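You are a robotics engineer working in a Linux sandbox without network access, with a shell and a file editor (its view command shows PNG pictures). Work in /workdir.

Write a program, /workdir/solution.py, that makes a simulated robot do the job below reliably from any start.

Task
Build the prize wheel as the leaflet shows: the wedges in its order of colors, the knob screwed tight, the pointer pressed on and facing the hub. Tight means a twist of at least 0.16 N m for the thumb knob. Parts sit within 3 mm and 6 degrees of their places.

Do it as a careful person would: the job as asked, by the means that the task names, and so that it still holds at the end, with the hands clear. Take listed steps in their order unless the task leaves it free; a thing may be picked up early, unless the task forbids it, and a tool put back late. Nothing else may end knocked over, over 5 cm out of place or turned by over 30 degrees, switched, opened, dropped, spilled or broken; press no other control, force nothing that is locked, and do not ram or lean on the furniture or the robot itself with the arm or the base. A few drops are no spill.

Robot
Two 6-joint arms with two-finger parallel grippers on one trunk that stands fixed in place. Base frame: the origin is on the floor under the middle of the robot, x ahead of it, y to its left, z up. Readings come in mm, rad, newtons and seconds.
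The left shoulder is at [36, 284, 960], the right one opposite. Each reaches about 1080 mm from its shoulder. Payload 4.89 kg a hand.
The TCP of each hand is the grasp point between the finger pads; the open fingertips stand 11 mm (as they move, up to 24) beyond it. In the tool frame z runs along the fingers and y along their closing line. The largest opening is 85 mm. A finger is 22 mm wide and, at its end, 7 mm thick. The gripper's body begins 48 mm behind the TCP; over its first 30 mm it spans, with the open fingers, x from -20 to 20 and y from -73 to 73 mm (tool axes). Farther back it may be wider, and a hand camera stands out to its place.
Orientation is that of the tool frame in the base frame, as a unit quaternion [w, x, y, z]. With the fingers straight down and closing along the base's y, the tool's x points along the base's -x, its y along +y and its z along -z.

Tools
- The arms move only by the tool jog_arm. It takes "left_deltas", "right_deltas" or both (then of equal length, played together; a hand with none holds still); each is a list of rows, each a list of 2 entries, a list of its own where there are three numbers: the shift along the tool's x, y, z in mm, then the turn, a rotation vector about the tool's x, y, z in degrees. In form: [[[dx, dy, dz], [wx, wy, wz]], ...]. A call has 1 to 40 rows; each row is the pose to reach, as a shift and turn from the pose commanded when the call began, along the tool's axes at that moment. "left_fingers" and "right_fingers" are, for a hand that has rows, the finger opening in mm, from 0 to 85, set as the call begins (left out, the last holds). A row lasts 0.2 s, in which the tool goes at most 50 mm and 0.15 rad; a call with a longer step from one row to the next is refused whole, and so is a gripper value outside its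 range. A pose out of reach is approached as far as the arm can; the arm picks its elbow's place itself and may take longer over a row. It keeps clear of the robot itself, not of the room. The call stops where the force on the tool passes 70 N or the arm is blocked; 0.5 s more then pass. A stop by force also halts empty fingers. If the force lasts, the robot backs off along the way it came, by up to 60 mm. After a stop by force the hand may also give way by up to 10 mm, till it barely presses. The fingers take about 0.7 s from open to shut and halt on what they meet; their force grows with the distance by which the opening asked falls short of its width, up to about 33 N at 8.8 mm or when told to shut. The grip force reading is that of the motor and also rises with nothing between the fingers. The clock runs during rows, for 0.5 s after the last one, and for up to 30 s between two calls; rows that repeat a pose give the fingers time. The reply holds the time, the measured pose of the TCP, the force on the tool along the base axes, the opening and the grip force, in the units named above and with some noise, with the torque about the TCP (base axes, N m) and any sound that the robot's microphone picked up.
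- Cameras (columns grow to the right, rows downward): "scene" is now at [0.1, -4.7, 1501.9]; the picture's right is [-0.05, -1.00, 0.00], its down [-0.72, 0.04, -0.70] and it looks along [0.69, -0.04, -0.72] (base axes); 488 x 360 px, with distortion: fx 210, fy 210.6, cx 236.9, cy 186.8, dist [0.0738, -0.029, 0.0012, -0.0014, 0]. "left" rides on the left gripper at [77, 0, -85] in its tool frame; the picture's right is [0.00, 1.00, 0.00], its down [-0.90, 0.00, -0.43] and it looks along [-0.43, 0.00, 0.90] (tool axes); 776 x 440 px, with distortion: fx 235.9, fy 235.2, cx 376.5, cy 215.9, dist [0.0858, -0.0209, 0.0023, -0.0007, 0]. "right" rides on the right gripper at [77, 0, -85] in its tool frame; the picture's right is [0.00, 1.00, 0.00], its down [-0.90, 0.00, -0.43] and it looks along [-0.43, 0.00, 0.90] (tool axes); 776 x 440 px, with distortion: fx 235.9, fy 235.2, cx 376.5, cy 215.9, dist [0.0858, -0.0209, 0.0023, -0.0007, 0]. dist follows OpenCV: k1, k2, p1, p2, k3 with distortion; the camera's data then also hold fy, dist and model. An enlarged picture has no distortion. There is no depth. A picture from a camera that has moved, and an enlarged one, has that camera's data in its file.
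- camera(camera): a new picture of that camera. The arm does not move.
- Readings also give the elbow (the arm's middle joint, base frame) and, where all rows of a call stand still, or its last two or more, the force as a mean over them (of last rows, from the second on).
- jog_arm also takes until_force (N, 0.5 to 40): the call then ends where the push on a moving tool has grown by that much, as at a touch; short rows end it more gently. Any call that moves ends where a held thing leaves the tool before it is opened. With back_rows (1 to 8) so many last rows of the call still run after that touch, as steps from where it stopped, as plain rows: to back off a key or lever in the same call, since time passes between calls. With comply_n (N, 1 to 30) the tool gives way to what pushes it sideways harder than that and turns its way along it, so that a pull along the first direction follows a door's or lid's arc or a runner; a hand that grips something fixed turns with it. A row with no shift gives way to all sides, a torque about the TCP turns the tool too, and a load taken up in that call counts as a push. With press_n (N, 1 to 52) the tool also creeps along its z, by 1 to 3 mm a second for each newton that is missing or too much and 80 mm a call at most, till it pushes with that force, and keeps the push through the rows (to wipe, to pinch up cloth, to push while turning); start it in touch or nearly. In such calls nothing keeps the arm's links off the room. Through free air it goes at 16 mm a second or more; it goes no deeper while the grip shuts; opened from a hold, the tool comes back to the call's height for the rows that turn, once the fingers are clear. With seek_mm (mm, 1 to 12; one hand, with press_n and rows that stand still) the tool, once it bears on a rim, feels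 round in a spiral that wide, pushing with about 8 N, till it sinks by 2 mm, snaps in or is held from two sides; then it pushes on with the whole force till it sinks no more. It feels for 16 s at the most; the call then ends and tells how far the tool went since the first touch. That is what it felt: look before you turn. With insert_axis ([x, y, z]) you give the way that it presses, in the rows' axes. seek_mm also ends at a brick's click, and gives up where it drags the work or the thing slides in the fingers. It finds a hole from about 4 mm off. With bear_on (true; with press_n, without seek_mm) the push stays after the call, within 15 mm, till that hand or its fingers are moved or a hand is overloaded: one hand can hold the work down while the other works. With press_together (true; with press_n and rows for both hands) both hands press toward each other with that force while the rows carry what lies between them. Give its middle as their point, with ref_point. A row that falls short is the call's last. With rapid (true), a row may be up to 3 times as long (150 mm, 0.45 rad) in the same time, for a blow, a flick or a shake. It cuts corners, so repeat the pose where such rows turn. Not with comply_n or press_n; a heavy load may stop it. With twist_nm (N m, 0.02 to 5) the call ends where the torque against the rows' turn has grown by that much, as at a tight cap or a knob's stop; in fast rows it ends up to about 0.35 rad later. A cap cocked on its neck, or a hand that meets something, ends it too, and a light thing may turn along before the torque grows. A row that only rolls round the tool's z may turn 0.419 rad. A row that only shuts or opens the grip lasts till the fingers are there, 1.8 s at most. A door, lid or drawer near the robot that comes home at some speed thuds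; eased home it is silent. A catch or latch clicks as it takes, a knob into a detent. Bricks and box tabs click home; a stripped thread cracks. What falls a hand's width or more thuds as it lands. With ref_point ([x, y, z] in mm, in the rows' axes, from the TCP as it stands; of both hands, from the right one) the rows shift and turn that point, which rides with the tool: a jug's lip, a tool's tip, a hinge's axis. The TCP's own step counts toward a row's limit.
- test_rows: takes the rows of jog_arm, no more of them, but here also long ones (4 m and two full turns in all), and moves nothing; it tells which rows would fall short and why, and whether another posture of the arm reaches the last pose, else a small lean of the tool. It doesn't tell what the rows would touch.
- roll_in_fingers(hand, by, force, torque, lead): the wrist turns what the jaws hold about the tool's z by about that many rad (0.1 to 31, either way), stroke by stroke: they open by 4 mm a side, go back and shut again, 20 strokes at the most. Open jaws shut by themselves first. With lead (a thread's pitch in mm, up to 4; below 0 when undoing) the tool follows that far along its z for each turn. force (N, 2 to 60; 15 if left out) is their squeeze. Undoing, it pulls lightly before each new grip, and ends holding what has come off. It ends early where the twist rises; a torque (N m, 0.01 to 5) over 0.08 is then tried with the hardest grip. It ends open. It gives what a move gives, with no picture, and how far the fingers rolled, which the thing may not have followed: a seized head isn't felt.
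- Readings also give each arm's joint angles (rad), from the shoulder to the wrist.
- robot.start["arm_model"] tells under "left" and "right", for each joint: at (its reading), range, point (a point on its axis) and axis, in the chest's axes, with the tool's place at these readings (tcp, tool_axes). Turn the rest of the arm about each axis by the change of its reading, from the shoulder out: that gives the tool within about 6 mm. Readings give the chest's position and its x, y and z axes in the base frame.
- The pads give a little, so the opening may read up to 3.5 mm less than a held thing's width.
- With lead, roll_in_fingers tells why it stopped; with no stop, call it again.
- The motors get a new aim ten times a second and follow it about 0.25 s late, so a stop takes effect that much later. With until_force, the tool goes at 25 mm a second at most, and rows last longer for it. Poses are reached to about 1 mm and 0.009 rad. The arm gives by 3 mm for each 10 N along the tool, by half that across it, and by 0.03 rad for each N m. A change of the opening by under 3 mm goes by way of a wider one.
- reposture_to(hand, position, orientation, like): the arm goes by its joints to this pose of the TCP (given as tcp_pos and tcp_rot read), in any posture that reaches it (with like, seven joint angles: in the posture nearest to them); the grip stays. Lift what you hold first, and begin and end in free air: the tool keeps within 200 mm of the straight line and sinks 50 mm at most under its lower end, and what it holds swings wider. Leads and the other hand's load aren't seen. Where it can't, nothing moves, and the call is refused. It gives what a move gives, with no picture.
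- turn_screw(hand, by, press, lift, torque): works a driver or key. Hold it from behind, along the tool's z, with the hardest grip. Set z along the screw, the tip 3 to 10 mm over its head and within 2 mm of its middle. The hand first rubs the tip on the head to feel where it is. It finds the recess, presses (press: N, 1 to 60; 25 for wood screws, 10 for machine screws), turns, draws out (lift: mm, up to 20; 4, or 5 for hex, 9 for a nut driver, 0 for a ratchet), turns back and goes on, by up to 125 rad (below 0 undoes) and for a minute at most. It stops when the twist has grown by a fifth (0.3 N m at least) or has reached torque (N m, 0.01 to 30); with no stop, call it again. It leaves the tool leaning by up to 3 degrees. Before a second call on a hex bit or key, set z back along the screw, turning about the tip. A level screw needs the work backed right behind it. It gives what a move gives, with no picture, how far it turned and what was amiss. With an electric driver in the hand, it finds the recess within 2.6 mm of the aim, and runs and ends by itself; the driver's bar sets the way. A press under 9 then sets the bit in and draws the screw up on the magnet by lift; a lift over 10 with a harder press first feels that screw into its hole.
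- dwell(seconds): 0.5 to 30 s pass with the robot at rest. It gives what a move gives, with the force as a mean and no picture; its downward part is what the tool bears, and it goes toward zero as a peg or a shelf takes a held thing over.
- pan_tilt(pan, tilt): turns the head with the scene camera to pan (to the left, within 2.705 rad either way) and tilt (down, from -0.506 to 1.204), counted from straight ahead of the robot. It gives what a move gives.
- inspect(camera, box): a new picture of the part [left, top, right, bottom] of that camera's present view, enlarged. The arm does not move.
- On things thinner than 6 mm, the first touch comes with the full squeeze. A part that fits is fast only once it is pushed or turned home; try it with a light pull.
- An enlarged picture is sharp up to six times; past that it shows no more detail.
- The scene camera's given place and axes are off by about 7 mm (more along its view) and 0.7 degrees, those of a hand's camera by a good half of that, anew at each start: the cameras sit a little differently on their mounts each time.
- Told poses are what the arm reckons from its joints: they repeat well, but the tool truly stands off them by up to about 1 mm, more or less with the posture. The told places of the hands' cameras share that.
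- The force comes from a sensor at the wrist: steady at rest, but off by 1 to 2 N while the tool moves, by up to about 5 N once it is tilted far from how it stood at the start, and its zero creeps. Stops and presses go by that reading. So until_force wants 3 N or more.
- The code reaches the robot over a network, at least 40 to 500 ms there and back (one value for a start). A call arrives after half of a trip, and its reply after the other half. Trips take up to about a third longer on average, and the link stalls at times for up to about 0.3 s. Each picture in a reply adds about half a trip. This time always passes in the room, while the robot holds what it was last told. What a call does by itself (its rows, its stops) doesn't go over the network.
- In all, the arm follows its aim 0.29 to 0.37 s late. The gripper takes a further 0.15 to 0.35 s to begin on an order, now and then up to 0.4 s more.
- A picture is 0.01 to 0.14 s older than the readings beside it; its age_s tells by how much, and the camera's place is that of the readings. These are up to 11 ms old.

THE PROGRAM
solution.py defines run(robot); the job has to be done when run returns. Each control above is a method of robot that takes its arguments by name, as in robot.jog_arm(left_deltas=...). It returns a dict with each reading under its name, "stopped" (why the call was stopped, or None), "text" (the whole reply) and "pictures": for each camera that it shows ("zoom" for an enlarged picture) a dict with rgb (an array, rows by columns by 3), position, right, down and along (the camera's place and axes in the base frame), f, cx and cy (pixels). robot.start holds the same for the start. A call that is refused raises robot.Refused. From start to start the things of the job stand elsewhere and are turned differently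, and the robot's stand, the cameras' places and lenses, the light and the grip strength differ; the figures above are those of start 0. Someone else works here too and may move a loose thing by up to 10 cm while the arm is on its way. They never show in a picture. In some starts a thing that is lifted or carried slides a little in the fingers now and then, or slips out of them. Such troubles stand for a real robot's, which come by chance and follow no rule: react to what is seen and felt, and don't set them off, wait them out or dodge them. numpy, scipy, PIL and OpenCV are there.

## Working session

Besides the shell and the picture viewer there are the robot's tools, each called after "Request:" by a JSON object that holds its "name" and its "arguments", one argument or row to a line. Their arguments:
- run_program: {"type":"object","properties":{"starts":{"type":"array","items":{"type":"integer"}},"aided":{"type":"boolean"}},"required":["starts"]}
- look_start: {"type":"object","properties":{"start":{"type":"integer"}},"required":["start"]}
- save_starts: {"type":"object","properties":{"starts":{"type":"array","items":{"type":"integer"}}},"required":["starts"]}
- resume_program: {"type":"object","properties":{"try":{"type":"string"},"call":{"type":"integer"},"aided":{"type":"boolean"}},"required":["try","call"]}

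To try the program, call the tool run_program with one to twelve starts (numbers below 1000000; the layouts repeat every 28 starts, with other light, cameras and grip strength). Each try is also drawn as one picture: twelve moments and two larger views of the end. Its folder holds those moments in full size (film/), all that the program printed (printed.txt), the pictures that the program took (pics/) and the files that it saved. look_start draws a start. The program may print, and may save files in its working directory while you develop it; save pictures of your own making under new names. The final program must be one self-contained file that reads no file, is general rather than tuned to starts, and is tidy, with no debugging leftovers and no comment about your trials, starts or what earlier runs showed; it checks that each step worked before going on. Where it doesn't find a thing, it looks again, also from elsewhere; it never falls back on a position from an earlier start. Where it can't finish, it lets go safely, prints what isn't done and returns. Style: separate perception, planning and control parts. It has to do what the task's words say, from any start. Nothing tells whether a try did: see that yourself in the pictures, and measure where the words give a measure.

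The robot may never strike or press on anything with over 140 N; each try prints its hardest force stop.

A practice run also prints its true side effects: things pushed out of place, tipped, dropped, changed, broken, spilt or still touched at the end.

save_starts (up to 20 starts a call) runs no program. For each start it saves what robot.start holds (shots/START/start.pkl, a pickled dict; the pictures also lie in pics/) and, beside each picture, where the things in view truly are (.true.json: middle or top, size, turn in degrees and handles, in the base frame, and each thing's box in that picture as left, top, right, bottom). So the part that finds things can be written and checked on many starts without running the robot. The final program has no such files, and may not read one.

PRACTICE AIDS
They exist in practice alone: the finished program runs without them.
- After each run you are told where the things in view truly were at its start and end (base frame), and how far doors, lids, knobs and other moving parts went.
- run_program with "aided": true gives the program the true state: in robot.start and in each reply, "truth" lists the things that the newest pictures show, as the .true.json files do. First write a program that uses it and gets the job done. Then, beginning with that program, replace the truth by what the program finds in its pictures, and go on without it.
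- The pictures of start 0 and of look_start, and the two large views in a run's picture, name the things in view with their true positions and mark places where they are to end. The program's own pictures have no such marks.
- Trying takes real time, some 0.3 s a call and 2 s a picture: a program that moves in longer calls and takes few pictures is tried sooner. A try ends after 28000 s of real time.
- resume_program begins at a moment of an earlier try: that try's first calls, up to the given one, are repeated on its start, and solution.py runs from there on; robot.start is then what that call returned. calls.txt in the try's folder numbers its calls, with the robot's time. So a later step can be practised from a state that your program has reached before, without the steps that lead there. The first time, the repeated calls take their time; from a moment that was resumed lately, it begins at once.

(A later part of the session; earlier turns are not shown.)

Request:
{"name": "run_program", "arguments": {
  "starts": [2855,2883,2836,2837,2838,2839,2840,2841,2842,2843,2844,2845]
}}

```text
start 2855: the program ran to its end; ended at 527 s after 193 calls; force stops 0; side effects: none; picture: runs/025_start2855/film.png
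truly, at the start (base frame, mm): wheel stand middle [865.0, 72.0, 778.0], turned -7.0 degrees; glide collar middle [748.0, 564.0, 745.0], turned -155.0 degrees; ribbed disc middle [981.0, 445.0, 754.0], turned 171.0 degrees; red wedge middle [883.0, -241.0, 753.0], turned 17.0 degrees; white wedge middle [768.0, -136.0, 753.0], turned 143.0 degrees; blue wedge middle [1078.0, -315.0, 753.0], turned 75.0 degrees; yellow wedge middle [799.0, -357.0, 753.0], turned -82.0 degrees; purple wedge middle [874.0, -123.0, 753.0], turned 2.0 degrees; green wedge middle [1020.0, -191.0, 753.0], turned -98.0 degrees; black wedge middle [749.0, -249.0, 753.0], turned -11.0 degrees; orange wedge middle [919.0, -413.0, 753.0], turned 6.0 degrees; hub cover middle [756.0, 334.0, 749.0], turned 4.0 degrees; thumb knob middle [794.0, 441.0, 753.0], turned 32.0 degrees; arrow pointer middle [948.0, 276.0, 766.0], turned -160.0 degrees
truly, at the end (base frame, mm): wheel stand middle [865.0, 72.0, 778.0], turned -7.0 degrees; glide collar middle [845.0, 75.0, 765.0], turned 173.0 degrees; ribbed disc middle [846.0, 75.0, 784.0], turned 173.0 degrees; red wedge middle [883.0, -241.0, 753.0], turned 17.0 degrees; white wedge middle [768.0, -136.0, 753.0], turned 143.0 degrees; blue wedge middle [1147.0, -329.0, 753.0], turned 64.0 degrees; yellow wedge middle [811.0, 120.0, 789.0], turned 128.0 degrees; purple wedge middle [874.0, -123.0, 753.0], turned 2.0 degrees; green wedge middle [1020.0, -191.0, 753.0], turned -98.0 degrees; black wedge middle [749.0, -249.0, 753.0], turned -11.0 degrees; orange wedge middle [919.0, -413.0, 753.0], turned 6.0 degrees; hub cover middle [756.0, 334.0, 749.0], turned 4.0 degrees; thumb knob middle [794.0, 441.0, 753.0], turned 32.0 degrees; arrow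 pointer middle [948.0, 276.0, 766.0], turned -160.0 degrees
Leaflet, clockwise: yellow wedge, blue wedge, white wedge, red wedge, orange wedge, black wedge, green wedge, purple wedge
Fitted: collar
Fitted: disc
Fitted: yellow wedge
Trouble with the blue wedge: the fingers don't hold it
Trouble with the blue wedge: no grasp gets it to its seat
Trouble with the blue wedge: no grasp gets it to its seat
Trouble with the blue wedge: no grasp gets it to its seat
Trouble with the blue wedge: no grasp gets it to its seat
Trouble with the blue wedge: no grasp gets it to its seat
Trouble with the blue wedge: no grasp gets it to its seat
Trouble with the blue wedge: no grasp gets it to its seat
Giving up: 8 attempts with the blue wedge failed
Not fitted: blue wedge, white wedge, red wedge, orange wedge, black wedge, green wedge, purple wedge, hub cover, knob, pointer

start 2883: the program ran to its end; ended at 793 s after 441 calls; force stops 0; side effects: none; picture: runs/025_start2883/film.png
truly, at the start (base frame, mm): wheel stand middle [865.0, 72.0, 778.0], turned -7.0 degrees; glide collar middle [748.0, 564.0, 745.0], turned -155.0 degrees; ribbed disc middle [981.0, 445.0, 754.0], turned 171.0 degrees; red wedge middle [883.0, -241.0, 753.0], turned 17.0 degrees; white wedge middle [768.0, -136.0, 753.0], turned 143.0 degrees; blue wedge middle [1078.0, -315.0, 753.0], turned 75.0 degrees; yellow wedge middle [799.0, -357.0, 753.0], turned -82.0 degrees; purple wedge middle [874.0, -123.0, 753.0], turned 2.0 degrees; green wedge middle [1020.0, -191.0, 753.0], turned -98.0 degrees; black wedge middle [749.0, -249.0, 753.0], turned -11.0 degrees; orange wedge middle [919.0, -413.0, 753.0], turned 6.0 degrees; hub cover middle [756.0, 334.0, 749.0],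 turned 4.0 degrees; thumb knob middle [794.0, 441.0, 753.0], turned 32.0 degrees; arrow pointer middle [948.0, 276.0, 766.0], turned -160.0 degrees
truly, at the end (base frame, mm): wheel stand middle [865.0, 72.0, 778.0], turned -7.0 degrees; glide collar middle [846.0, 75.0, 765.0], turned 157.0 degrees; ribbed disc middle [845.0, 75.0, 784.0], turned 173.0 degrees; red wedge middle [903.0, 67.0, 789.0], turned -7.0 degrees; white wedge middle [892.0, 111.0, 789.0], turned 38.0 degrees; blue wedge middle [853.0, 132.0, 789.0], turned 83.0 degrees; yellow wedge middle [810.0, 121.0, 789.0], turned 128.0 degrees; purple wedge middle [787.0, 82.0, 789.0], turned 173.0 degrees; green wedge middle [799.0, 39.0, 789.0], turned -142.0 degrees; black wedge middle [838.0, 16.0, 789.0], turned -97.0 degrees; orange wedge middle [881.0, 28.0, 789.0], turned -53.0 degrees; hub cover middle [845.0, 74.0, 794.0], turned -5.0 degrees; thumb knob middle [845.0, 75.0, 818.0], turned -8.0 degrees; arrow pointer middle [951.0, 61.0, 786.0], turned -8.0 degrees
Leaflet, clockwise: yellow wedge, blue wedge, white wedge, red wedge, orange wedge, black wedge, green wedge, purple wedge
Fitted: collar
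Fitted: disc
Fitted: yellow wedge
Fitted: blue wedge
Fitted: white wedge
Fitted: red wedge
Fitted: orange wedge
Fitted: black wedge
Fitted: green wedge
Fitted: purple wedge
Fitted: hub cover
The knob took a twist of 0.66 N m
Fitted: knob
Trouble with the pointer: the fingers don't hold it
Fitted: pointer
The prize wheel is complete.

start 2836: the program ran to its end; ended at 842 s after 393 calls; force stops 0; side effects: none; picture: runs/025_start2836/film.png
truly, at the start (base frame, mm): wheel stand middle [867.0, 48.0, 778.0], turned -89.0 degrees; glide collar middle [735.0, 276.0, 745.0], turned 31.0 degrees; ribbed disc middle [903.0, 325.0, 754.0], turned 95.0 degrees; red wedge middle [939.0, -406.0, 753.0], turned -155.0 degrees; white wedge middle [678.0, -69.0, 753.0], turned 17.0 degrees; blue wedge middle [822.0, -242.0, 753.0], turned 176.0 degrees; yellow wedge middle [749.0, -465.0, 753.0], turned 37.0 degrees; purple wedge middle [823.0, -144.0, 753.0], turned -87.0 degrees; green wedge middle [972.0, -167.0, 753.0], turned -163.0 degrees; black wedge middle [705.0, -178.0, 753.0], turned 93.0 degrees; orange wedge middle [915.0, -272.0, 753.0], turned 177.0 degrees; hub cover middle [688.0, 95.0, 749.0], turned 147.0 degrees; thumb knob middle [872.0, 486.0, 753.0], turned 90.0 degrees; arrow pointer middle [664.0, 294.0, 766.0], turned 68.0 degrees
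truly, at the end (base frame, mm): wheel stand middle [867.0, 48.0, 778.0], turned -90.0 degrees; glide collar middle [866.0, 68.0, 765.0], turned 15.0 degrees; ribbed disc middle [867.0, 68.0, 784.0], turned 93.0 degrees; red wedge middle [869.0, 10.0, 789.0], turned -87.0 degrees; white wedge middle [910.0, 30.0, 789.0], turned -42.0 degrees; blue wedge middle [924.0, 71.0, 789.0], turned 3.0 degrees; yellow wedge middle [906.0, 111.0, 789.0], turned 48.0 degrees; purple wedge middle [863.0, 127.0, 789.0], turned 93.0 degrees; green wedge middle [824.0, 107.0, 789.0], turned 138.0 degrees; black wedge middle [808.0, 65.0, 789.0], turned -177.0 degrees; orange wedge middle [827.0, 25.0, 789.0], turned -133.0 degrees; hub cover middle [867.0, 68.0, 794.0], turned 143.0 degrees; thumb knob middle [866.0, 68.0, 818.0], turned 46.0 degrees; arrow pointer middle [867.0, -39.0, 786.0], turned -89.0 degrees
Leaflet, clockwise: yellow wedge, blue wedge, white wedge, red wedge, orange wedge, black wedge, green wedge, purple wedge
Fitted: collar
Fitted: disc
Fitted: yellow wedge
Fitted: blue wedge
Fitted: white wedge
Fitted: red wedge
Fitted: orange wedge
Fitted: black wedge
Fitted: green wedge
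Fitted: purple wedge
Fitted: hub cover
The knob took a twist of 0.50 N m
Fitted: knob
Fitted: pointer
The prize wheel is complete.

start 2837: the program ran to its end; ended at 980 s after 454 calls; force stops 0; side effects: none; picture: runs/025_start2837/film.png
truly, at the start (base frame, mm): wheel stand middle [900.0, 60.0, 778.0], turned -90.0 degrees; glide collar middle [713.0, 145.0, 745.0], turned 158.0 degrees; ribbed disc middle [950.0, 344.0, 754.0], turned -160.0 degrees; red wedge middle [866.0, -256.0, 753.0], turned -78.0 degrees; white wedge middle [712.0, -152.0, 753.0], turned -56.0 degrees; blue wedge middle [907.0, -357.0, 753.0], turned -8.0 degrees; yellow wedge middle [895.0, -484.0, 753.0], turned 98.0 degrees; purple wedge middle [915.0, -132.0, 753.0], turned 17.0 degrees; green wedge middle [1042.0, -144.0, 753.0], turned 180.0 degrees; black wedge middle [755.0, -357.0, 753.0], turned 20.0 degrees; orange wedge middle [1099.0, -373.0, 753.0], turned -140.0 degrees; hub cover middle [760.0, 382.0, 749.0], turned 23.0 degrees; thumb knob middle [827.0, 550.0, 753.0], turned 19.0 degrees; arrow pointer middle [753.0, 246.0, 766.0], turned 57.0 degrees
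truly, at the end (base frame, mm): wheel stand middle [899.0, 61.0, 778.0], turned -90.0 degrees; glide collar middle [899.0, 82.0, 765.0], turned 138.0 degrees; ribbed disc middle [899.0, 81.0, 784.0], turned 177.0 degrees; red wedge middle [896.0, 23.0, 789.0], turned -93.0 degrees; white wedge middle [938.0, 38.0, 789.0], turned -47.0 degrees; blue wedge middle [957.0, 79.0, 789.0], turned -3.0 degrees; yellow wedge middle [941.0, 120.0, 789.0], turned 42.0 degrees; purple wedge middle [901.0, 139.0, 789.0], turned 87.0 degrees; green wedge middle [859.0, 125.0, 789.0], turned 132.0 degrees; black wedge middle [840.0, 84.0, 789.0], turned 178.0 degrees; orange wedge middle [855.0, 42.0, 789.0], turned -137.0 degrees; hub cover middle [899.0, 81.0, 794.0], turned 3.0 degrees; thumb knob middle [899.0, 81.0, 818.0], turned -45.0 degrees; arrow pointer middle [899.0, -26.0, 786.0], turned -90.0 degrees
Leaflet, clockwise: yellow wedge, blue wedge, white wedge, red wedge, orange wedge, black wedge, green wedge, purple wedge
Fitted: collar
Fitted: disc
Fitted: yellow wedge
Fitted: blue wedge
Fitted: white wedge
Fitted: red wedge
Fitted: orange wedge
Fitted: black wedge
Fitted: green wedge
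Fitted: purple wedge
Fitted: hub cover
The knob took a twist of 0.62 N m
Fitted: knob
Fitted: pointer
The prize wheel is complete.

start 2838: the program ran to its end; ended at 896 s after 472 calls; force stops 0; side effects: none; picture: runs/025_start2838/film.png
truly, at the start (base frame, mm): wheel stand middle [867.0, 14.0, 778.0], turned -90.0 degrees; glide collar middle [725.0, 255.0, 745.0], turned 36.0 degrees; ribbed disc middle [893.0, 300.0, 754.0], turned -93.0 degrees; red wedge middle [797.0, -312.0, 753.0], turned -25.0 degrees; white wedge middle [672.0, -42.0, 753.0], turned 42.0 degrees; blue wedge middle [1095.0, -288.0, 753.0], turned 168.0 degrees; yellow wedge middle [767.0, -466.0, 753.0], turned 89.0 degrees; purple wedge middle [802.0, -181.0, 753.0], turned -115.0 degrees; green wedge middle [936.0, -220.0, 753.0], turned -127.0 degrees; black wedge middle [682.0, -339.0, 753.0], turned 110.0 degrees; orange wedge middle [1012.0, -443.0, 753.0], turned 168.0 degrees; hub cover middle [724.0, 362.0, 749.0], turned 128.0 degrees; thumb knob middle [717.0, 152.0, 753.0], turned -26.0 degrees; arrow pointer middle [722.0, 537.0, 766.0], turned -71.0 degrees
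truly, at the end (base frame, mm): wheel stand middle [866.0, 13.0, 778.0], turned -90.0 degrees; glide collar middle [866.0, 33.0, 765.0], turned 29.0 degrees; ribbed disc middle [866.0, 33.0, 784.0], turned -92.0 degrees; red wedge middle [864.0, -25.0, 789.0], turned -92.0 degrees; white wedge middle [906.0, -10.0, 789.0], turned -47.0 degrees; blue wedge middle [924.0, 31.0, 789.0], turned -2.0 degrees; yellow wedge middle [908.0, 72.0, 789.0], turned 43.0 degrees; purple wedge middle [867.0, 92.0, 789.0], turned 88.0 degrees; green wedge middle [826.0, 76.0, 789.0], turned 133.0 degrees; black wedge middle [807.0, 35.0, 789.0], turned 178.0 degrees; orange wedge middle [823.0, -7.0, 789.0], turned -137.0 degrees; hub cover middle [866.0, 33.0, 794.0], turned 113.0 degrees; thumb knob middle [866.0, 33.0, 818.0], turned -45.0 degrees; arrow pointer middle [865.0, -74.0, 786.0], turned -90.0 degrees
Leaflet, clockwise: yellow wedge, blue wedge, white wedge, red wedge, orange wedge, black wedge, green wedge, purple wedge
Fitted: collar
Fitted: disc
Fitted: yellow wedge
Trouble with the blue wedge: the fingers don't hold it
Fitted: blue wedge
Fitted: white wedge
Fitted: red wedge
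Trouble with the orange wedge: the fingers don't hold it
Fitted: orange wedge
Fitted: black wedge
Fitted: green wedge
Fitted: purple wedge
Fitted: hub cover
The knob took a twist of 0.34 N m
Fitted: knob
Fitted: pointer
The prize wheel is complete.

start 2839: the program ran to its end; ended at 890 s after 490 calls; force stops 0; side effects: none; picture: runs/025_start2839/film.png
truly, at the start (base frame, mm): wheel stand middle [900.0, 84.0, 778.0], turned -178.0 degrees; glide collar middle [833.0, 386.0, 745.0], turned 0.0 degrees; ribbed disc middle [988.0, 337.0, 754.0], turned 1.0 degrees; red wedge middle [881.0, -236.0, 753.0], turned -6.0 degrees; white wedge middle [740.0, -87.0, 753.0], turned 78.0 degrees; blue wedge middle [967.0, -454.0, 753.0], turned 55.0 degrees; yellow wedge middle [738.0, -441.0, 753.0], turned -145.0 degrees; purple wedge middle [1090.0, -312.0, 753.0], turned -146.0 degrees; green wedge middle [1003.0, -175.0, 753.0], turned 171.0 degrees; black wedge middle [771.0, -234.0, 753.0], turned -136.0 degrees; orange wedge middle [856.0, -380.0, 753.0], turned -172.0 degrees; hub cover middle [846.0, -82.0, 749.0], turned 38.0 degrees; thumb knob middle [781.0, 532.0, 753.0], turned 166.0 degrees; arrow pointer middle [806.0, 278.0, 766.0], turned -107.0 degrees
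truly, at the end (base frame, mm): wheel stand middle [900.0, 84.0, 778.0], turned -178.0 degrees; glide collar middle [920.0, 84.0, 765.0], turned 2.0 degrees; ribbed disc middle [919.0, 84.0, 784.0], turned -1.0 degrees; red wedge middle [861.0, 86.0, 789.0], turned 179.0 degrees; white wedge middle [877.0, 44.0, 789.0], turned -136.0 degrees; blue wedge middle [918.0, 26.0, 789.0], turned -91.0 degrees; yellow wedge middle [960.0, 42.0, 789.0], turned -46.0 degrees; purple wedge middle [977.0, 83.0, 789.0], turned -1.0 degrees; green wedge middle [961.0, 124.0, 789.0], turned 44.0 degrees; black wedge middle [920.0, 142.0, 789.0], turned 89.0 degrees; orange wedge middle [880.0, 125.0, 789.0], turned 134.0 degrees; hub cover middle [919.0, 84.0, 794.0], turned 61.0 degrees; thumb knob middle [920.0, 84.0, 818.0], turned 137.0 degrees; arrow pointer middle [813.0, 80.0, 786.0], turned -178.0 degrees
Leaflet, clockwise: yellow wedge, blue wedge, white wedge, red wedge, orange wedge, black wedge, green wedge, purple wedge
Fitted: collar
Fitted: disc
Fitted: yellow wedge
Fitted: blue wedge
Fitted: white wedge
Fitted: red wedge
Fitted: orange wedge
Fitted: black wedge
Fitted: green wedge
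Fitted: purple wedge
Fitted: hub cover
The knob took a twist of 0.43 N m
Fitted: knob
Fitted: pointer
The prize wheel is complete.

start 2840: the program ran to its end; ended at 879 s after 397 calls; force stops 0; side effects: none; picture: runs/025_start2840/film.png
truly, at the start (base frame, mm): wheel stand middle [805.0, -57.0, 778.0], turned -91.0 degrees; glide collar middle [652.0, -288.0, 745.0], turned -29.0 degrees; ribbed disc middle [821.0, 272.0, 754.0], turned -84.0 degrees; red wedge middle [894.0, -457.0, 753.0], turned -68.0 degrees; white wedge middle [773.0, -335.0, 753.0], turned -167.0 degrees; blue wedge middle [672.0, -582.0, 753.0], turned -91.0 degrees; yellow wedge middle [834.0, -565.0, 753.0], turned 22.0 degrees; purple wedge middle [612.0, -97.0, 753.0], turned 150.0 degrees; green wedge middle [884.0, -254.0, 753.0], turned 25.0 degrees; black wedge middle [671.0, -444.0, 753.0], turned -57.0 degrees; orange wedge middle [781.0, -452.0, 753.0], turned 68.0 degrees; hub cover middle [647.0, 182.0, 749.0], turned -88.0 degrees; thumb knob middle [631.0, 63.0, 753.0], turned 25.0 degrees; arrow pointer middle [643.0, 277.0, 766.0], turned 21.0 degrees
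truly, at the end (base frame, mm): wheel stand middle [805.0, -57.0, 778.0], turned -91.0 degrees; glide collar middle [806.0, -37.0, 765.0], turned -20.0 degrees; ribbed disc middle [805.0, -37.0, 784.0], turned -94.0 degrees; red wedge middle [801.0, -96.0, 789.0], turned -94.0 degrees; white wedge middle [843.0, -81.0, 789.0], turned -49.0 degrees; blue wedge middle [864.0, -42.0, 789.0], turned -4.0 degrees; yellow wedge middle [849.0, 1.0, 789.0], turned 41.0 degrees; purple wedge middle [809.0, 22.0, 789.0], turned 86.0 degrees; green wedge middle [767.0, 7.0, 789.0], turned 131.0 degrees; black wedge middle [747.0, -33.0, 789.0], turned 176.0 degrees; orange wedge middle [761.0, -75.0, 789.0], turned -139.0 degrees; hub cover middle [805.0, -37.0, 794.0], turned -104.0 degrees; thumb knob middle [805.0, -37.0, 818.0], turned 43.0 degrees; arrow pointer middle [803.0, -144.0, 786.0], turned -92.0 degrees
Leaflet, clockwise: yellow wedge, blue wedge, white wedge, red wedge, orange wedge, black wedge, green wedge, purple wedge
Fitted: collar
Trouble with the disc: the disc is not where it was
Fitted: disc
Fitted: yellow wedge
Fitted: blue wedge
Fitted: white wedge
Fitted: red wedge
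Fitted: orange wedge
Fitted: black wedge
Fitted: green wedge
Fitted: purple wedge
Fitted: hub cover
The knob took a twist of 0.63 N m
Fitted: knob
Fitted: pointer
The prize wheel is complete.

start 2841: the program ran to its end; ended at 784 s after 433 calls; force stops 0; side effects: none; picture: runs/025_start2841/film.png
truly, at the start (base frame, mm): wheel stand middle [803.0, -53.0, 778.0], turned -93.0 degrees; glide collar middle [638.0, 8.0, 745.0], turned 156.0 degrees; ribbed disc middle [824.0, 267.0, 754.0], turned -84.0 degrees; red wedge middle [829.0, -505.0, 753.0], turned 92.0 degrees; white wedge middle [605.0, -131.0, 753.0], turned -45.0 degrees; blue wedge middle [884.0, -340.0, 753.0], turned 90.0 degrees; yellow wedge middle [677.0, -519.0, 753.0], turned -120.0 degrees; purple wedge middle [770.0, -250.0, 753.0], turned 105.0 degrees; green wedge middle [893.0, -243.0, 753.0], turned -174.0 degrees; black wedge middle [645.0, -309.0, 753.0], turned 89.0 degrees; orange wedge middle [775.0, -368.0, 753.0], turned 56.0 degrees; hub cover middle [649.0, 154.0, 749.0], turned 154.0 degrees; thumb knob middle [661.0, 391.0, 753.0], turned -58.0 degrees; arrow pointer middle [638.0, 323.0, 766.0], turned -139.0 degrees
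truly, at the end (base frame, mm): wheel stand middle [803.0, -53.0, 778.0], turned -93.0 degrees; glide collar middle [804.0, -33.0, 765.0], turned 160.0 degrees; ribbed disc middle [804.0, -32.0, 784.0], turned -96.0 degrees; red wedge middle [798.0, -90.0, 789.0], turned -96.0 degrees; white wedge middle [841.0, -77.0, 789.0], turned -51.0 degrees; blue wedge middle [861.0, -38.0, 789.0], turned -6.0 degrees; yellow wedge middle [849.0, 4.0, 789.0], turned 39.0 degrees; purple wedge middle [810.0, 25.0, 789.0], turned 84.0 degrees; green wedge middle [766.0, 13.0, 789.0], turned 130.0 degrees; black wedge middle [747.0, -26.0, 789.0], turned 174.0 degrees; orange wedge middle [759.0, -69.0, 789.0], turned -141.0 degrees; hub cover middle [804.0, -33.0, 794.0], turned 146.0 degrees; thumb knob middle [804.0, -33.0, 818.0], turned -138.0 degrees; arrow pointer middle [797.0, -139.0, 786.0], turned -93.0 degrees
Leaflet, clockwise: yellow wedge, blue wedge, white wedge, red wedge, orange wedge, black wedge, green wedge, purple wedge
Fitted: collar
Fitted: disc
Trouble with the yellow wedge: there is no clear way for the hand
Fitted: yellow wedge
Fitted: blue wedge
Fitted: white wedge
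Fitted: red wedge
Fitted: orange wedge
Fitted: black wedge
Fitted: green wedge
Fitted: purple wedge
Trouble with the hub cover: the fingers don't hold it
Fitted: hub cover
The knob took a twist of 0.67 N m
Fitted: knob
Fitted: pointer
The prize wheel is complete.

start 2842: the program ran to its end; ended at 835 s after 447 calls; force stops 0; side effects: none; picture: runs/025_start2842/film.png
truly, at the start (base frame, mm): wheel stand middle [877.0, 51.0, 778.0], turned -85.0 degrees; glide collar middle [698.0, 163.0, 745.0], turned 178.0 degrees; ribbed disc middle [877.0, 330.0, 754.0], turned -81.0 degrees; red wedge middle [902.0, -256.0, 753.0], turned 87.0 degrees; white wedge middle [715.0, -166.0, 753.0], turned 175.0 degrees; blue wedge middle [671.0, 21.0, 753.0], turned 82.0 degrees; yellow wedge middle [968.0, -372.0, 753.0], turned 55.0 degrees; purple wedge middle [808.0, -188.0, 753.0], turned -1.0 degrees; green wedge middle [919.0, -149.0, 753.0], turned -68.0 degrees; black wedge middle [729.0, -295.0, 753.0], turned -166.0 degrees; orange wedge middle [753.0, -411.0, 753.0], turned -10.0 degrees; hub cover middle [884.0, 539.0, 749.0], turned -74.0 degrees; thumb knob middle [692.0, 434.0, 753.0], turned 14.0 degrees; arrow pointer middle [694.0, 497.0, 766.0], turned 28.0 degrees
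truly, at the end (base frame, mm): wheel stand middle [876.0, 51.0, 778.0], turned -85.0 degrees; glide collar middle [874.0, 70.0, 765.0], turned 167.0 degrees; ribbed disc middle [874.0, 70.0, 784.0], turned -85.0 degrees; red wedge middle [879.0, 12.0, 789.0], turned -85.0 degrees; white wedge middle [919.0, 32.0, 789.0], turned -40.0 degrees; blue wedge middle [932.0, 75.0, 789.0], turned 5.0 degrees; yellow wedge middle [911.0, 115.0, 789.0], turned 50.0 degrees; purple wedge middle [869.0, 128.0, 789.0], turned 95.0 degrees; green wedge middle [829.0, 108.0, 789.0], turned 140.0 degrees; black wedge middle [815.0, 65.0, 789.0], turned -175.0 degrees; orange wedge middle [837.0, 25.0, 789.0], turned -130.0 degrees; hub cover middle [874.0, 70.0, 794.0], turned -98.0 degrees; thumb knob middle [874.0, 70.0, 818.0], turned 51.0 degrees; arrow pointer middle [884.0, -36.0, 786.0], turned -85.0 degrees
Leaflet, clockwise: yellow wedge, blue wedge, white wedge, red wedge, orange wedge, black wedge, green wedge, purple wedge
Trouble with the collar: the collar is not where it was
Fitted: collar
Fitted: disc
Fitted: yellow wedge
Fitted: blue wedge
Fitted: white wedge
Fitted: red wedge
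Fitted: orange wedge
Fitted: black wedge
Fitted: green wedge
Fitted: purple wedge
Fitted: hub cover
The knob took a twist of 0.57 N m
Fitted: knob
Trouble with the pointer: it has shifted too far in the fingers
Trouble with the pointer: the pointer is not where it was
Fitted: pointer
The prize wheel is complete.

start 2843: the program ran to its end; ended at 762 s after 391 calls; force stops 0; side effects: none; picture: runs/025_start2843/film.png
truly, at the start (base frame, mm): wheel stand middle [824.0, 102.0, 778.0], turned -87.0 degrees; glide collar middle [643.0, 160.0, 745.0], turned -151.0 degrees; ribbed disc middle [860.0, 372.0, 754.0], turned -15.0 degrees; red wedge middle [769.0, -267.0, 753.0], turned 6.0 degrees; white wedge middle [678.0, -85.0, 753.0], turned -3.0 degrees; blue wedge middle [906.0, -328.0, 753.0], turned -19.0 degrees; yellow wedge middle [668.0, -387.0, 753.0], turned 5.0 degrees; purple wedge middle [790.0, -164.0, 753.0], turned 170.0 degrees; green wedge middle [898.0, -126.0, 753.0], turned -38.0 degrees; black wedge middle [647.0, -213.0, 753.0], turned 13.0 degrees; orange wedge middle [798.0, -409.0, 753.0], turned 99.0 degrees; hub cover middle [632.0, 332.0, 749.0], turned -75.0 degrees; thumb knob middle [700.0, 615.0, 753.0], turned -85.0 degrees; arrow pointer middle [687.0, 468.0, 766.0], turned 85.0 degrees
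truly, at the end (base frame, mm): wheel stand middle [823.0, 102.0, 778.0], turned -87.0 degrees; glide collar middle [822.0, 122.0, 765.0], turned -157.0 degrees; ribbed disc middle [823.0, 122.0, 784.0], turned -47.0 degrees; red wedge middle [820.0, 64.0, 789.0], turned -92.0 degrees; white wedge middle [863.0, 80.0, 789.0], turned -47.0 degrees; blue wedge middle [881.0, 121.0, 789.0], turned -2.0 degrees; yellow wedge middle [865.0, 162.0, 789.0], turned 43.0 degrees; purple wedge middle [825.0, 181.0, 789.0], turned 88.0 degrees; green wedge middle [782.0, 165.0, 789.0], turned 133.0 degrees; black wedge middle [764.0, 124.0, 789.0], turned 178.0 degrees; orange wedge middle [781.0, 83.0, 789.0], turned -137.0 degrees; hub cover middle [823.0, 122.0, 794.0], turned -97.0 degrees; thumb knob middle [822.0, 122.0, 818.0], turned -132.0 degrees; arrow pointer middle [828.0, 15.0, 786.0], turned -87.0 degrees
Leaflet, clockwise: yellow wedge, blue wedge, white wedge, red wedge, orange wedge, black wedge, green wedge, purple wedge
Fitted: collar
Fitted: disc
Fitted: yellow wedge
Fitted: blue wedge
Fitted: white wedge
Fitted: red wedge
Fitted: orange wedge
Fitted: black wedge
Fitted: green wedge
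Fitted: purple wedge
Fitted: hub cover
The knob took a twist of 0.43 N m
Fitted: knob
Fitted: pointer
The prize wheel is complete.

start 2844: the program ran to its end; ended at 825 s after 420 calls; force stops 0; side effects: none; picture: runs/025_start2844/film.png
truly, at the start (base frame, mm): wheel stand middle [805.0, -18.0, 778.0], turned 172.0 degrees; glide collar middle [953.0, 162.0, 745.0], turned -152.0 degrees; ribbed disc middle [875.0, 327.0, 754.0], turned 91.0 degrees; red wedge middle [694.0, -440.0, 753.0], turned 48.0 degrees; white wedge middle [718.0, -210.0, 753.0], turned -159.0 degrees; blue wedge middle [1040.0, -265.0, 753.0], turned 147.0 degrees; yellow wedge middle [865.0, -324.0, 753.0], turned 119.0 degrees; purple wedge middle [820.0, -195.0, 753.0], turned 89.0 degrees; green wedge middle [937.0, -201.0, 753.0], turned -175.0 degrees; black wedge middle [704.0, -320.0, 753.0], turned -2.0 degrees; orange wedge middle [934.0, -468.0, 753.0], turned 102.0 degrees; hub cover middle [703.0, 272.0, 749.0], turned -120.0 degrees; thumb knob middle [689.0, 539.0, 753.0], turned -9.0 degrees; arrow pointer middle [796.0, 515.0, 766.0], turned -24.0 degrees
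truly, at the end (base frame, mm): wheel stand middle [804.0, -19.0, 778.0], turned 172.0 degrees; glide collar middle [823.0, -21.0, 765.0], turned -171.0 degrees; ribbed disc middle [823.0, -21.0, 784.0], turned 78.0 degrees; red wedge middle [766.0, -9.0, 789.0], turned 168.0 degrees; white wedge middle [774.0, -53.0, 789.0], turned -147.0 degrees; blue wedge middle [812.0, -78.0, 789.0], turned -102.0 degrees; yellow wedge middle [855.0, -71.0, 789.0], turned -57.0 degrees; purple wedge middle [880.0, -34.0, 789.0], turned -12.0 degrees; green wedge middle [872.0, 10.0, 789.0], turned 33.0 degrees; black wedge middle [835.0, 35.0, 789.0], turned 78.0 degrees; orange wedge middle [792.0, 27.0, 789.0], turned 123.0 degrees; hub cover middle [823.0, -21.0, 794.0], turned -139.0 degrees; thumb knob middle [824.0, -21.0, 818.0], turned -52.0 degrees; arrow pointer middle [718.0, -7.0, 786.0], turned 172.0 degrees
Trouble with the kit: the disc is not where it was
Leaflet, clockwise: yellow wedge, blue wedge, white wedge, red wedge, orange wedge, black wedge, green wedge, purple wedge
Fitted: collar
Fitted: disc
Fitted: yellow wedge
Fitted: blue wedge
Fitted: white wedge
Fitted: red wedge
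Fitted: orange wedge
Fitted: black wedge
Fitted: green wedge
Fitted: purple wedge
Fitted: hub cover
The knob took a twist of 0.47 N m
Fitted: knob
Fitted: pointer
The prize wheel is complete.

start 2845: the program ran to its end; ended at 1015 s after 448 calls; force stops 0; side effects: none; picture: runs/025_start2845/film.png
truly, at the start (base frame, mm): wheel stand middle [897.0, -81.0, 778.0], turned 180.0 degrees; glide collar middle [794.0, 87.0, 745.0], turned -119.0 degrees; ribbed disc middle [921.0, 268.0, 754.0], turned -169.0 degrees; red wedge middle [825.0, -319.0, 753.0], turned 0.0 degrees; white wedge middle [688.0, -169.0, 753.0], turned 77.0 degrees; blue wedge middle [723.0, -268.0, 753.0], turned 178.0 degrees; yellow wedge middle [703.0, -554.0, 753.0], turned 71.0 degrees; purple wedge middle [926.0, -452.0, 753.0], turned -87.0 degrees; green wedge middle [991.0, -298.0, 753.0], turned -9.0 degrees; black wedge middle [714.0, -422.0, 753.0], turned 132.0 degrees; orange wedge middle [819.0, -545.0, 753.0], turned 114.0 degrees; hub cover middle [705.0, -60.0, 749.0], turned -93.0 degrees; thumb knob middle [905.0, 113.0, 753.0], turned 98.0 degrees; arrow pointer middle [767.0, 176.0, 766.0], turned 112.0 degrees
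truly, at the end (base frame, mm): wheel stand middle [899.0, -81.0, 778.0], turned 180.0 degrees; glide collar middle [919.0, -81.0, 765.0], turned -144.0 degrees; ribbed disc middle [919.0, -81.0, 784.0], turned -143.0 degrees; red wedge middle [861.0, -73.0, 789.0], turned 172.0 degrees; white wedge middle [872.0, -117.0, 789.0], turned -143.0 degrees; blue wedge middle [911.0, -139.0, 789.0], turned -98.0 degrees; yellow wedge middle [954.0, -129.0, 789.0], turned -53.0 degrees; purple wedge middle [977.0, -90.0, 789.0], turned -8.0 degrees; green wedge middle [965.0, -47.0, 789.0], turned 37.0 degrees; black wedge middle [927.0, -24.0, 789.0], turned 82.0 degrees; orange wedge middle [884.0, -35.0, 789.0], turned 127.0 degrees; hub cover middle [919.0, -82.0, 794.0], turned -102.0 degrees; thumb knob middle [919.0, -81.0, 818.0], turned 89.0 degrees; arrow pointer middle [812.0, -81.0, 786.0], turned 179.0 degrees
Leaflet, clockwise: yellow wedge, blue wedge, white wedge, red wedge, orange wedge, black wedge, green wedge, purple wedge
Fitted: collar
Fitted: disc
Fitted: yellow wedge
Fitted: blue wedge
Fitted: white wedge
Fitted: red wedge
Fitted: orange wedge
Fitted: black wedge
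Fitted: green wedge
Fitted: purple wedge
Fitted: hub cover
The knob took a twist of 0.45 N m
Fitted: knob
Fitted: pointer
The prize wheel is complete.
```

```bash
cd /workdir && ls && ls runs 2>/dev/null | tail -20; find . -maxdepth 3 -type d -name "*2855*" | head
```

```text
build.py
dev
lg.sh
mont.py
pics
reach.py
runs
shots
solution.py
src
start0
truth.py
024_start2828
024_start2829
024_start2830
024_start2831
024_start2832
024_start2833
024_start2834
024_start2835
025_start2836
025_start2837
025_start2838
025_start2839
025_start2840
025_start2841
025_start2842
025_start2843
025_start2844
025_start2845
025_start2855
025_start2883
./runs/025_start2855
```

```bash
cd /workdir && cat src/60_plan.py
```

```text
# ======================================================================
# Planning
# ======================================================================

SIDES = {"left": 1, "right": -1}
ARM_BASE = np.array([60.0, 420.0, 960.0])
ARM_SPAN, WRIST_OFFSET, WRIST_LINK, HAND_LENGTH = 812.0, 134.0, 100.0, 242.0
ROLL_LIMIT = 172.0
WIDE_OPEN = 85
CEILING = TABLE_Z + 140     # an arm must be able to lift its tool so high over any grasp
LEANS = np.arange(-50, 46, 5)
STOPOVER_COST = 50
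STRIDE, CARRY_STRIDE, CLIMB = 40.0, 20.0, 28.0      # mm in one row


class Setback(Exception):
    """A step did not work out."""


def base_of(side):
    return ARM_BASE * [1, SIDES[side], 1]


def tool_pose(position, heading=0.0, lean=0.0):
    """Fingers down with the camera behind them, then tipped so that they point ahead by lean."""
    return shift(*position) @ turn(z=heading) @ turn(y=180 - lean)


def rest_pose(side):
    return tool_pose([380, 380 * SIDES[side], 1170])


def points_down(tools):
    return tools[..., 2, 2] < -0.15


def fingertip(gap):
    """How far the fingertips stand beyond the TCP at this opening."""
    return np.sqrt(57.15 ** 2 - (gap / 2 - 5.4) ** 2) - 32.85


def posture(side, tools):
    """For tool poses: the forearm's end, the stretch to spare and the last joint's angle."""
    along = tools[..., :3, 2]
    wrist = tools[..., :3, 3] - HAND_LENGTH * along - base_of(side)
    swing = np.arcsin(WRIST_OFFSET / np.maximum(norm(wrist[..., :2], axis=-1), WRIST_OFFSET))
    pan = np.arctan2(wrist[..., 1], wrist[..., 0]) + SIDES[side] * swing
    across = np.stack([-np.sin(pan), np.cos(pan), np.zeros_like(pan)], axis=-1)
    link = unit(np.cross(along, across))
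    forearm = wrist - WRIST_LINK * link + SIDES[side] * WRIST_OFFSET * across
    ahead = -tools[..., :3, 0]
    roll = np.arctan2((np.cross(link, ahead) * along).sum(-1), (link * ahead).sum(-1))
    return base_of(side) + forearm, ARM_SPAN - norm(forearm, axis=-1), np.degrees(roll)


def within_reach(bench, side, tools, margin=0.0):
    """For tool poses: whether the arm gets there, with its links off the wall and the table."""
    forearm, spare, roll = posture(side, tools)
    leeways = [spare, ROLL_LIMIT - np.abs(roll)]
    if bench.table is not None:
        leeways += [bench.left_edge - np.maximum(forearm[..., 1] + 10, tools[..., 1, 3] + 40),
                    np.maximum(forearm[..., 2] - TABLE_Z - 110, -bench.inset(forearm) - 80)]
    return np.min(leeways, axis=0) > margin


def hand_balls(gap):
    """Balls (x, y, z, radius) in the tool frame that cover a hand opened by this much."""
    tip = fingertip(gap)
    finger = [[x, gap / 2 + 4, tip - back, 4] for x in (-7, 0, 7) for back in (4, 10)]
    finger += [[x, gap / 2 + 8, tip - back, 8] for x in (-4, 4) for back in (20, 30)]
    finger += [[0, gap / 2 + 16, tip - 46, 15], [0, gap / 2 + 16, tip - 64, 19], [0, 45, -68, 22]]
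    body = [[0, 0, -100, 42], [0, 0, -150, 48], [0, 0, -230, 65],
            [50, 0, -112, 26], [84, 0, -100, 34]]
    return np.vstack([finger, np.multiply(finger, [1, -1, 1, 1]), body])


def hand_solids(gap, tool):
    """The parts of a hand that stand in its camera's view."""
    half, tip = gap / 2, fingertip(gap)
    finger = np.array([[0, -40], [18, -40], [14, -17], [9, 0], [0, 0]]) + [half, tip]
    links = np.array([[3, -80], [72, -72], [half + 24, tip - 42], [half + 3, tip - 38]])
    jaw = (solid(finger, -12, 12) + solid(links, -20, 20)).moved(turn(y=90) @ turn(z=90))
    palm = solid(rectangle(74, 60), -120, -68)
    return (jaw + jaw.moved(turn(z=180)) + palm).moved(tool).solids


def load_balls(kind, hold):
    """Points in the tool frame, as balls, that cover a held part."""
    points = np.vstack([kind.corners * [scale, scale, 1] for scale in (1, 0.6, 0.2)])
    return np.c_[apply(hold, points), np.ones(len(points))]


def keeps_clear(tools, balls, things, margin):
    """For tool poses: whether the balls miss the table, and the things by a margin sideways."""
    centres = np.einsum("nij,kj->nki", tools[:, :3, :3], balls[:, :3]) + tools[:, None, :3, 3]
    radii = np.broadcast_to(balls[:, 3], centres.shape[:2])
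    touch = centres[..., 2] < TABLE_Z + radii - 1.5
    for thing in things:
        corners, extra = thing.corners, (radii + margin)[..., None]
        near = ((centres > corners.min(0) - extra) & (centres < corners.max(0) + extra)).all(-1)
        for planes in thing.solids:
            walls = margin * (np.abs(planes[:, 2]) < 0.9)
            outside = (centres[near] @ planes[:, :3].T + planes[:, 3] - walls).max(1)
            touch[near] |= outside < radii[near]
    return ~touch.any(1)


def opening_for(width):
    return min(width + 16, WIDE_OPEN)


def hover_for(kind):
    """How far over a grasp the hand stops to look."""
    return kind.height - kind.tip_height + 25


@functools.cache
def grasps_of(kind):
    """Tool poses in the part's frame, by lean and heading."""
    def grasp(lean, heading):
        angle = np.radians(lean)
        pad_height = kind.tip_height + 10 * np.cos(angle) + 11 * abs(np.sin(angle))
        return tool_pose([0, 0, pad_height], heading, lean) @ shift(z=10 - fingertip(kind.width))

    return np.array([[grasp(lean, heading) for heading in kind.grips] for lean in LEANS])


def grasps_for(pinch):
    """Shallow grasps from all round in the part's frame, and their costs for being off centre."""
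    options = list(itertools.product((0, 180), range(-180, 180, 5), (-6, 0, 6)))
    back = 5 - fingertip(pinch.width)
    grasps = [pinch.frame @ tool_pose([0, 0, 0], heading, lean) @ shift(x=aside, z=back)
              for heading, lean, aside in options]
    return np.array(grasps), 4 * np.abs(options)[:, 2]


def lean_costs(tools):
    lean = np.degrees(np.arccos(-tools[..., 2, 2].clip(-1, 1)))
    grazing_view = np.degrees(np.arcsin(-tools[..., 2, 0].clip(-1, 1))) - 20
    return lean / 2 + 2.5 * (lean - 50).clip(0) + 2 * grazing_view.clip(0)


def grasp_costs(bench, part, tools, width):
    """For each arm: how awkward it is to grip the part with the tool in each of these poses."""
    lifted = tools.copy()
    lifted[..., 2, 3] = CEILING
    able = {side: within_reach(bench, side, tools, 5) & within_reach(bench, side, lifted, 5)
            & points_down(tools) for side in SIDES}
    common, either = lean_costs(tools), able["left"] | able["right"]
    for count, failed in enumerate(part.letdowns):
        change = tools - failed
        common += 10 * count * ((norm(change[..., :3, :3], axis=(-2, -1)) < 0.7)
                                & (norm(change[..., :2, 3], axis=-1) < 40))
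    balls = np.vstack([hand_balls(width), hand_balls(opening_for(width))])
    for margin, penalty in ((14, 4), (7, 12), (2, np.inf)):
        clear = keeps_clear(tools[either], balls, bench.all_but(part), margin)
        common[either] += np.where(clear, 0, penalty)
    costs = {}
    for side in SIDES:
        _, spare, roll = posture(side, lifted)
        cost = common + np.abs(roll) / 60 + (25 - spare).clip(0) / 5
        costs[side] = np.where(able[side], cost, np.inf)
    return costs


def costs_at(bench, part, place):
    """The costs of the usual grasps of the part at a place, by arm, lean and heading."""
    costs = grasp_costs(bench, part, place @ grasps_of(part.kind), part.kind.width)
    return np.array(list(costs.values()))


@dataclass
class Move:
    """One arm carries a part to a goal in one grasp."""
    side: str
    grasp: np.ndarray
    width: float
    goal: np.ndarray = None
    cost: float = 0.0


def cheapest(moves, complaint):
    best = min(moves, key=lambda move: move.cost, default=None)
    if best is None or not np.isfinite(best.cost):
        raise Setback(complaint)
    return best


def best_move(kind, pick_costs, goal, goal_costs):
    """The cheapest grasp that serves at both ends; the goal may turn by the part's symmetry."""
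    grips = np.array(kind.grips)
    twist = grips - grips[:, None]
    alike = np.abs(wrap(twist, kind.period or 1)) < 0.1
    total = np.where(alike, pick_costs[..., None] + goal_costs[..., None, :], np.inf)
    arm, lean, pick, put = np.unravel_index(total.argmin(), total.shape)
    return Move(list(SIDES)[arm], grasps_of(kind)[lean, pick], kind.width,
                goal @ turn(z=twist[pick, put]), total.min())


def stopovers(bench, part, count):
    """Poses on the table, within easy reach, where the part has room whichever way it is turned."""
    room = max(part.kind.radius + 12, opening_for(part.kind.width) / 2 + 25)
    spots = bench.grid(15, part.kind.radius / 2 + 70)
    for thing in bench.all_but(part):
        outline = cv2.convexHull(np.float32(thing.corners[:, :2]))
        spots = spots[[cv2.pointPolygonTest(outline, spot, True) < -room for spot in spots]]
    handy, stops = [bench.table[0] - TABLE_SIZE[0] / 2, part.place[1, 3] / 3], []
    while len(spots) and len(stops) < count:
        stops.append(spots[norm(spots - handy, axis=1).argmin()])
        spots = spots[norm(spots - stops[-1], axis=1) > 70]
    return np.array([upright(*spot, TABLE_Z, yaw) for spot in stops for yaw in range(0, 360, 30)])


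def plan_move(bench, part):
    """The move to the part's seat or, where no grasp does well for that, to a stopover."""
    kind, seat = part.kind, bench.seat(part)
    pick_costs, seat_costs = (costs_at(bench, part, place) for place in (part.place, seat))
    if kind is WEDGE:      # a hand that faces the hub hides the wheel from its camera
        seat_costs += (np.abs(WEDGE.grips) / 50) ** 4
    moves = []
    if tilt_of(part.place) < 50:
        moves.append(best_move(kind, pick_costs, seat, seat_costs))
        for stop in stopovers(bench, part, 6) if moves[0].cost > STOPOVER_COST else ():
            stop_costs = costs_at(bench, part, stop)
            moves.append(best_move(kind, pick_costs, stop, stop_costs))
            moves[-1].cost += STOPOVER_COST + best_move(kind, stop_costs, seat, seat_costs).cost
    if not any(np.isfinite(move.cost) for move in moves):
        moves = rescue_moves(bench, part)
    return cheapest(moves, "no grasp gets it to its seat")


def rescue_moves(bench, part):
    """Moves that bring a toppled part nearer to standing, or at least into the open."""
    moves = []
    for pinch in part.kind.pinches:
        grasps, extras = grasps_for(pinch)
        tools = part.place @ grasps
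        fits = keeps_clear(tools, hand_balls(pinch.width + 6), [part], 0)
        for side, costs in grasp_costs(bench, part, tools, pinch.width).items():
            moves += [Move(side, grasps[k], pinch.width, cost=costs[k] + extras[k])
                      for k in np.flatnonzero(fits & np.isfinite(costs))]
    moves.sort(key=lambda move: move.cost + lean_costs(move.grasp))
    stops = stopovers(bench, part, 6)
    return [plan_landing(bench, part, move, stops) for move in moves[:50]]


def plan_landing(bench, part, move, stops):
    """The move with a goal on one of the stops, as upright as its grasp allows.

    A part that has to lie is turned with its top to the robot, for the next grasp.
    """
    for tilt, stances in itertools.groupby([pose(), *part.kind.stances], tilt_of):
        goals = [stops @ raised(stance, -part.kind.foot(stance)[2])
                 for stance in stances if points_down(stance @ move.grasp)]
        goals = np.reshape(goals, (-1, 4, 4))
        costs = grasp_costs(bench, part, goals @ move.grasp, move.width)[move.side]
        costs += 10 * tilt + 100 * goals[:, 0, 2] + norm(goals - part.place, axis=(1, 2)) / 20
        if np.isfinite(costs).any():
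            return replace(move, goal=goals[costs.argmin()], cost=move.cost + costs.min())
    return replace(move, cost=np.inf)


def plan_stroke(bench, knob):
    """The grasp from which an arm can turn the knob farthest clockwise."""
    strokes = []
    for side, by_lean in zip(SIDES, costs_at(bench, knob, knob.place)):
        for grasps, costs in zip(grasps_of(KNOB), by_lean):
            clockwise = np.argsort(posture(side, knob.place @ grasps)[2])
            for able, run in itertools.groupby(clockwise, np.isfinite(costs).take):
                first, *rest = run
                if able and rest:
                    angle = SECTOR * len(rest)
                    goal, cost = knob.place @ turn(z=-angle), costs[rest].max() - angle / 5
                    strokes.append(Move(side, grasps[first], KNOB.width, goal, cost))
    return cheapest(strokes, "no arm can turn it")


def plan_lookout(bench, side, point, distance, swivel=0, lean=0):
    """A pose that points the hand at a point from a distance, leaning more if it must."""
    point = np.minimum(point, [np.inf, bench.left_edge - 160, np.inf])
    heading, balls = bearing(point - base_of(side)), hand_balls(WIDE_OPEN)
    for back, more in itertools.product((0, 40, 80, 160), range(0, 55 - lean, 5)):
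        tool = tool_pose(point, heading, lean + more) @ shift(z=-distance - back) @ turn(z=swivel)
        tools = np.array([raised(tool, height) for height in (-15, 0, 40)])
        clear = keeps_clear(tools, balls, bench.all_but(), 30)
        if clear.all() and within_reach(bench, side, tools, 5).all():
            return tool
    raise Setback("no hand can look there")


def glide(side, start, end, stride=STRIDE):
    """Tool poses from start to end, one for each row; the hand turns the way its wrist allows."""
    def coordinates(tool):
        axis = np.cross(-UP, tool[:3, 2])
        tip = unit(axis) * np.degrees(np.arctan2(norm(axis), -tool[2, 2]))
        heading = bearing(-(turn(*-tip) @ tool)[:2, 0])
        roll = posture(side, tool)[2]
        return np.r_[tool[:3, 3], tip, wrap(heading + roll) - roll]

    first = coordinates(start)
    change = coordinates(end) - first
    rows = max(norm(change[:3]) / stride, norm(change[3:]) / np.clip(stride / 4, 5, 7), 0.1)
    pace = np.r_[0.5, np.ones(int(np.ceil(rows)) - 1), 0.5]
    return [shift(*at[:3]) @ turn(*at[3:6]) @ tool_pose([0, 0, 0], at[6])
            for at in first + np.outer(np.cumsum(pace) / pace.sum(), change)]


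def helix(tool, axis, angle, stride):
    """Tool poses that follow a knob through a clockwise angle on its thread."""
    angles = np.linspace(0, angle, int(np.ceil(abs(angle) / stride)) + 1)[1:]
    return [axis @ upright(0, 0, -THREAD_PITCH * at / 360, -at) @ inv(axis) @ tool for at in angles]


def lifted_clear(tools, balls, things, margin):
    """The tool poses, each raised as far as it takes for the steps between them to be clear."""
    tools, rows = tools.copy(), np.arange(len(tools))
    heights = tools[:, 2, 3]
    while True:
        heights[:] = (heights - CLIMB * np.abs(rows - rows[:, None])).max(1)
        steps = np.vstack([tools[:-1], (tools[:-1] + tools[1:]) / 2, tools[1:]])
        clear = keeps_clear(raised(steps, -min(margin, 12)), balls, things, margin)
        blocked = np.flatnonzero(~clear.reshape(3, -1).all(0))
        if not len(blocked):
            return tools
        floors = np.minimum(heights[blocked], heights[blocked + 1]) + 4
        for ends in (blocked, blocked + 1):
            heights[ends] = np.maximum(heights[ends], floors)


def plan_route(bench, side, start, end, balls, load=None):
    """Tool poses that lead over the things on the table to the end. A load goes slowly and low."""
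    stride = CARRY_STRIDE if load else STRIDE
    for margin, retreat in itertools.product((25, 10, 2), (0, 60, 150, 300)):
        tools = [start] + glide(side, start, end, stride)
        if retreat:
            middle = tools[len(tools) // 2]
            middle = shift(*retreat * unit((base_of(side) - middle[:3, 3])[:2])) @ middle
            tools = [start] + glide(side, start, middle, stride) + glide(side, middle, end, stride)
        tools = np.array(tools)
        if load:
            tools[:, 2, 3] = min(start[2, 3], end[2, 3])
        tools = lifted_clear(tools, balls, bench.all_but(load), margin)
        if within_reach(bench, side, tools[1:]).all():
            up, *crossing = tools
            rise = glide(side, start, up, stride) if up[2, 3] > start[2, 3] + 1 else []
            sink = glide(side, tools[-1], end, stride) if tools[-1, 2, 3] > end[2, 3] + 1 else []
            return rise + crossing + sink + [end]
    raise Setback("there is no clear way for the hand")
```

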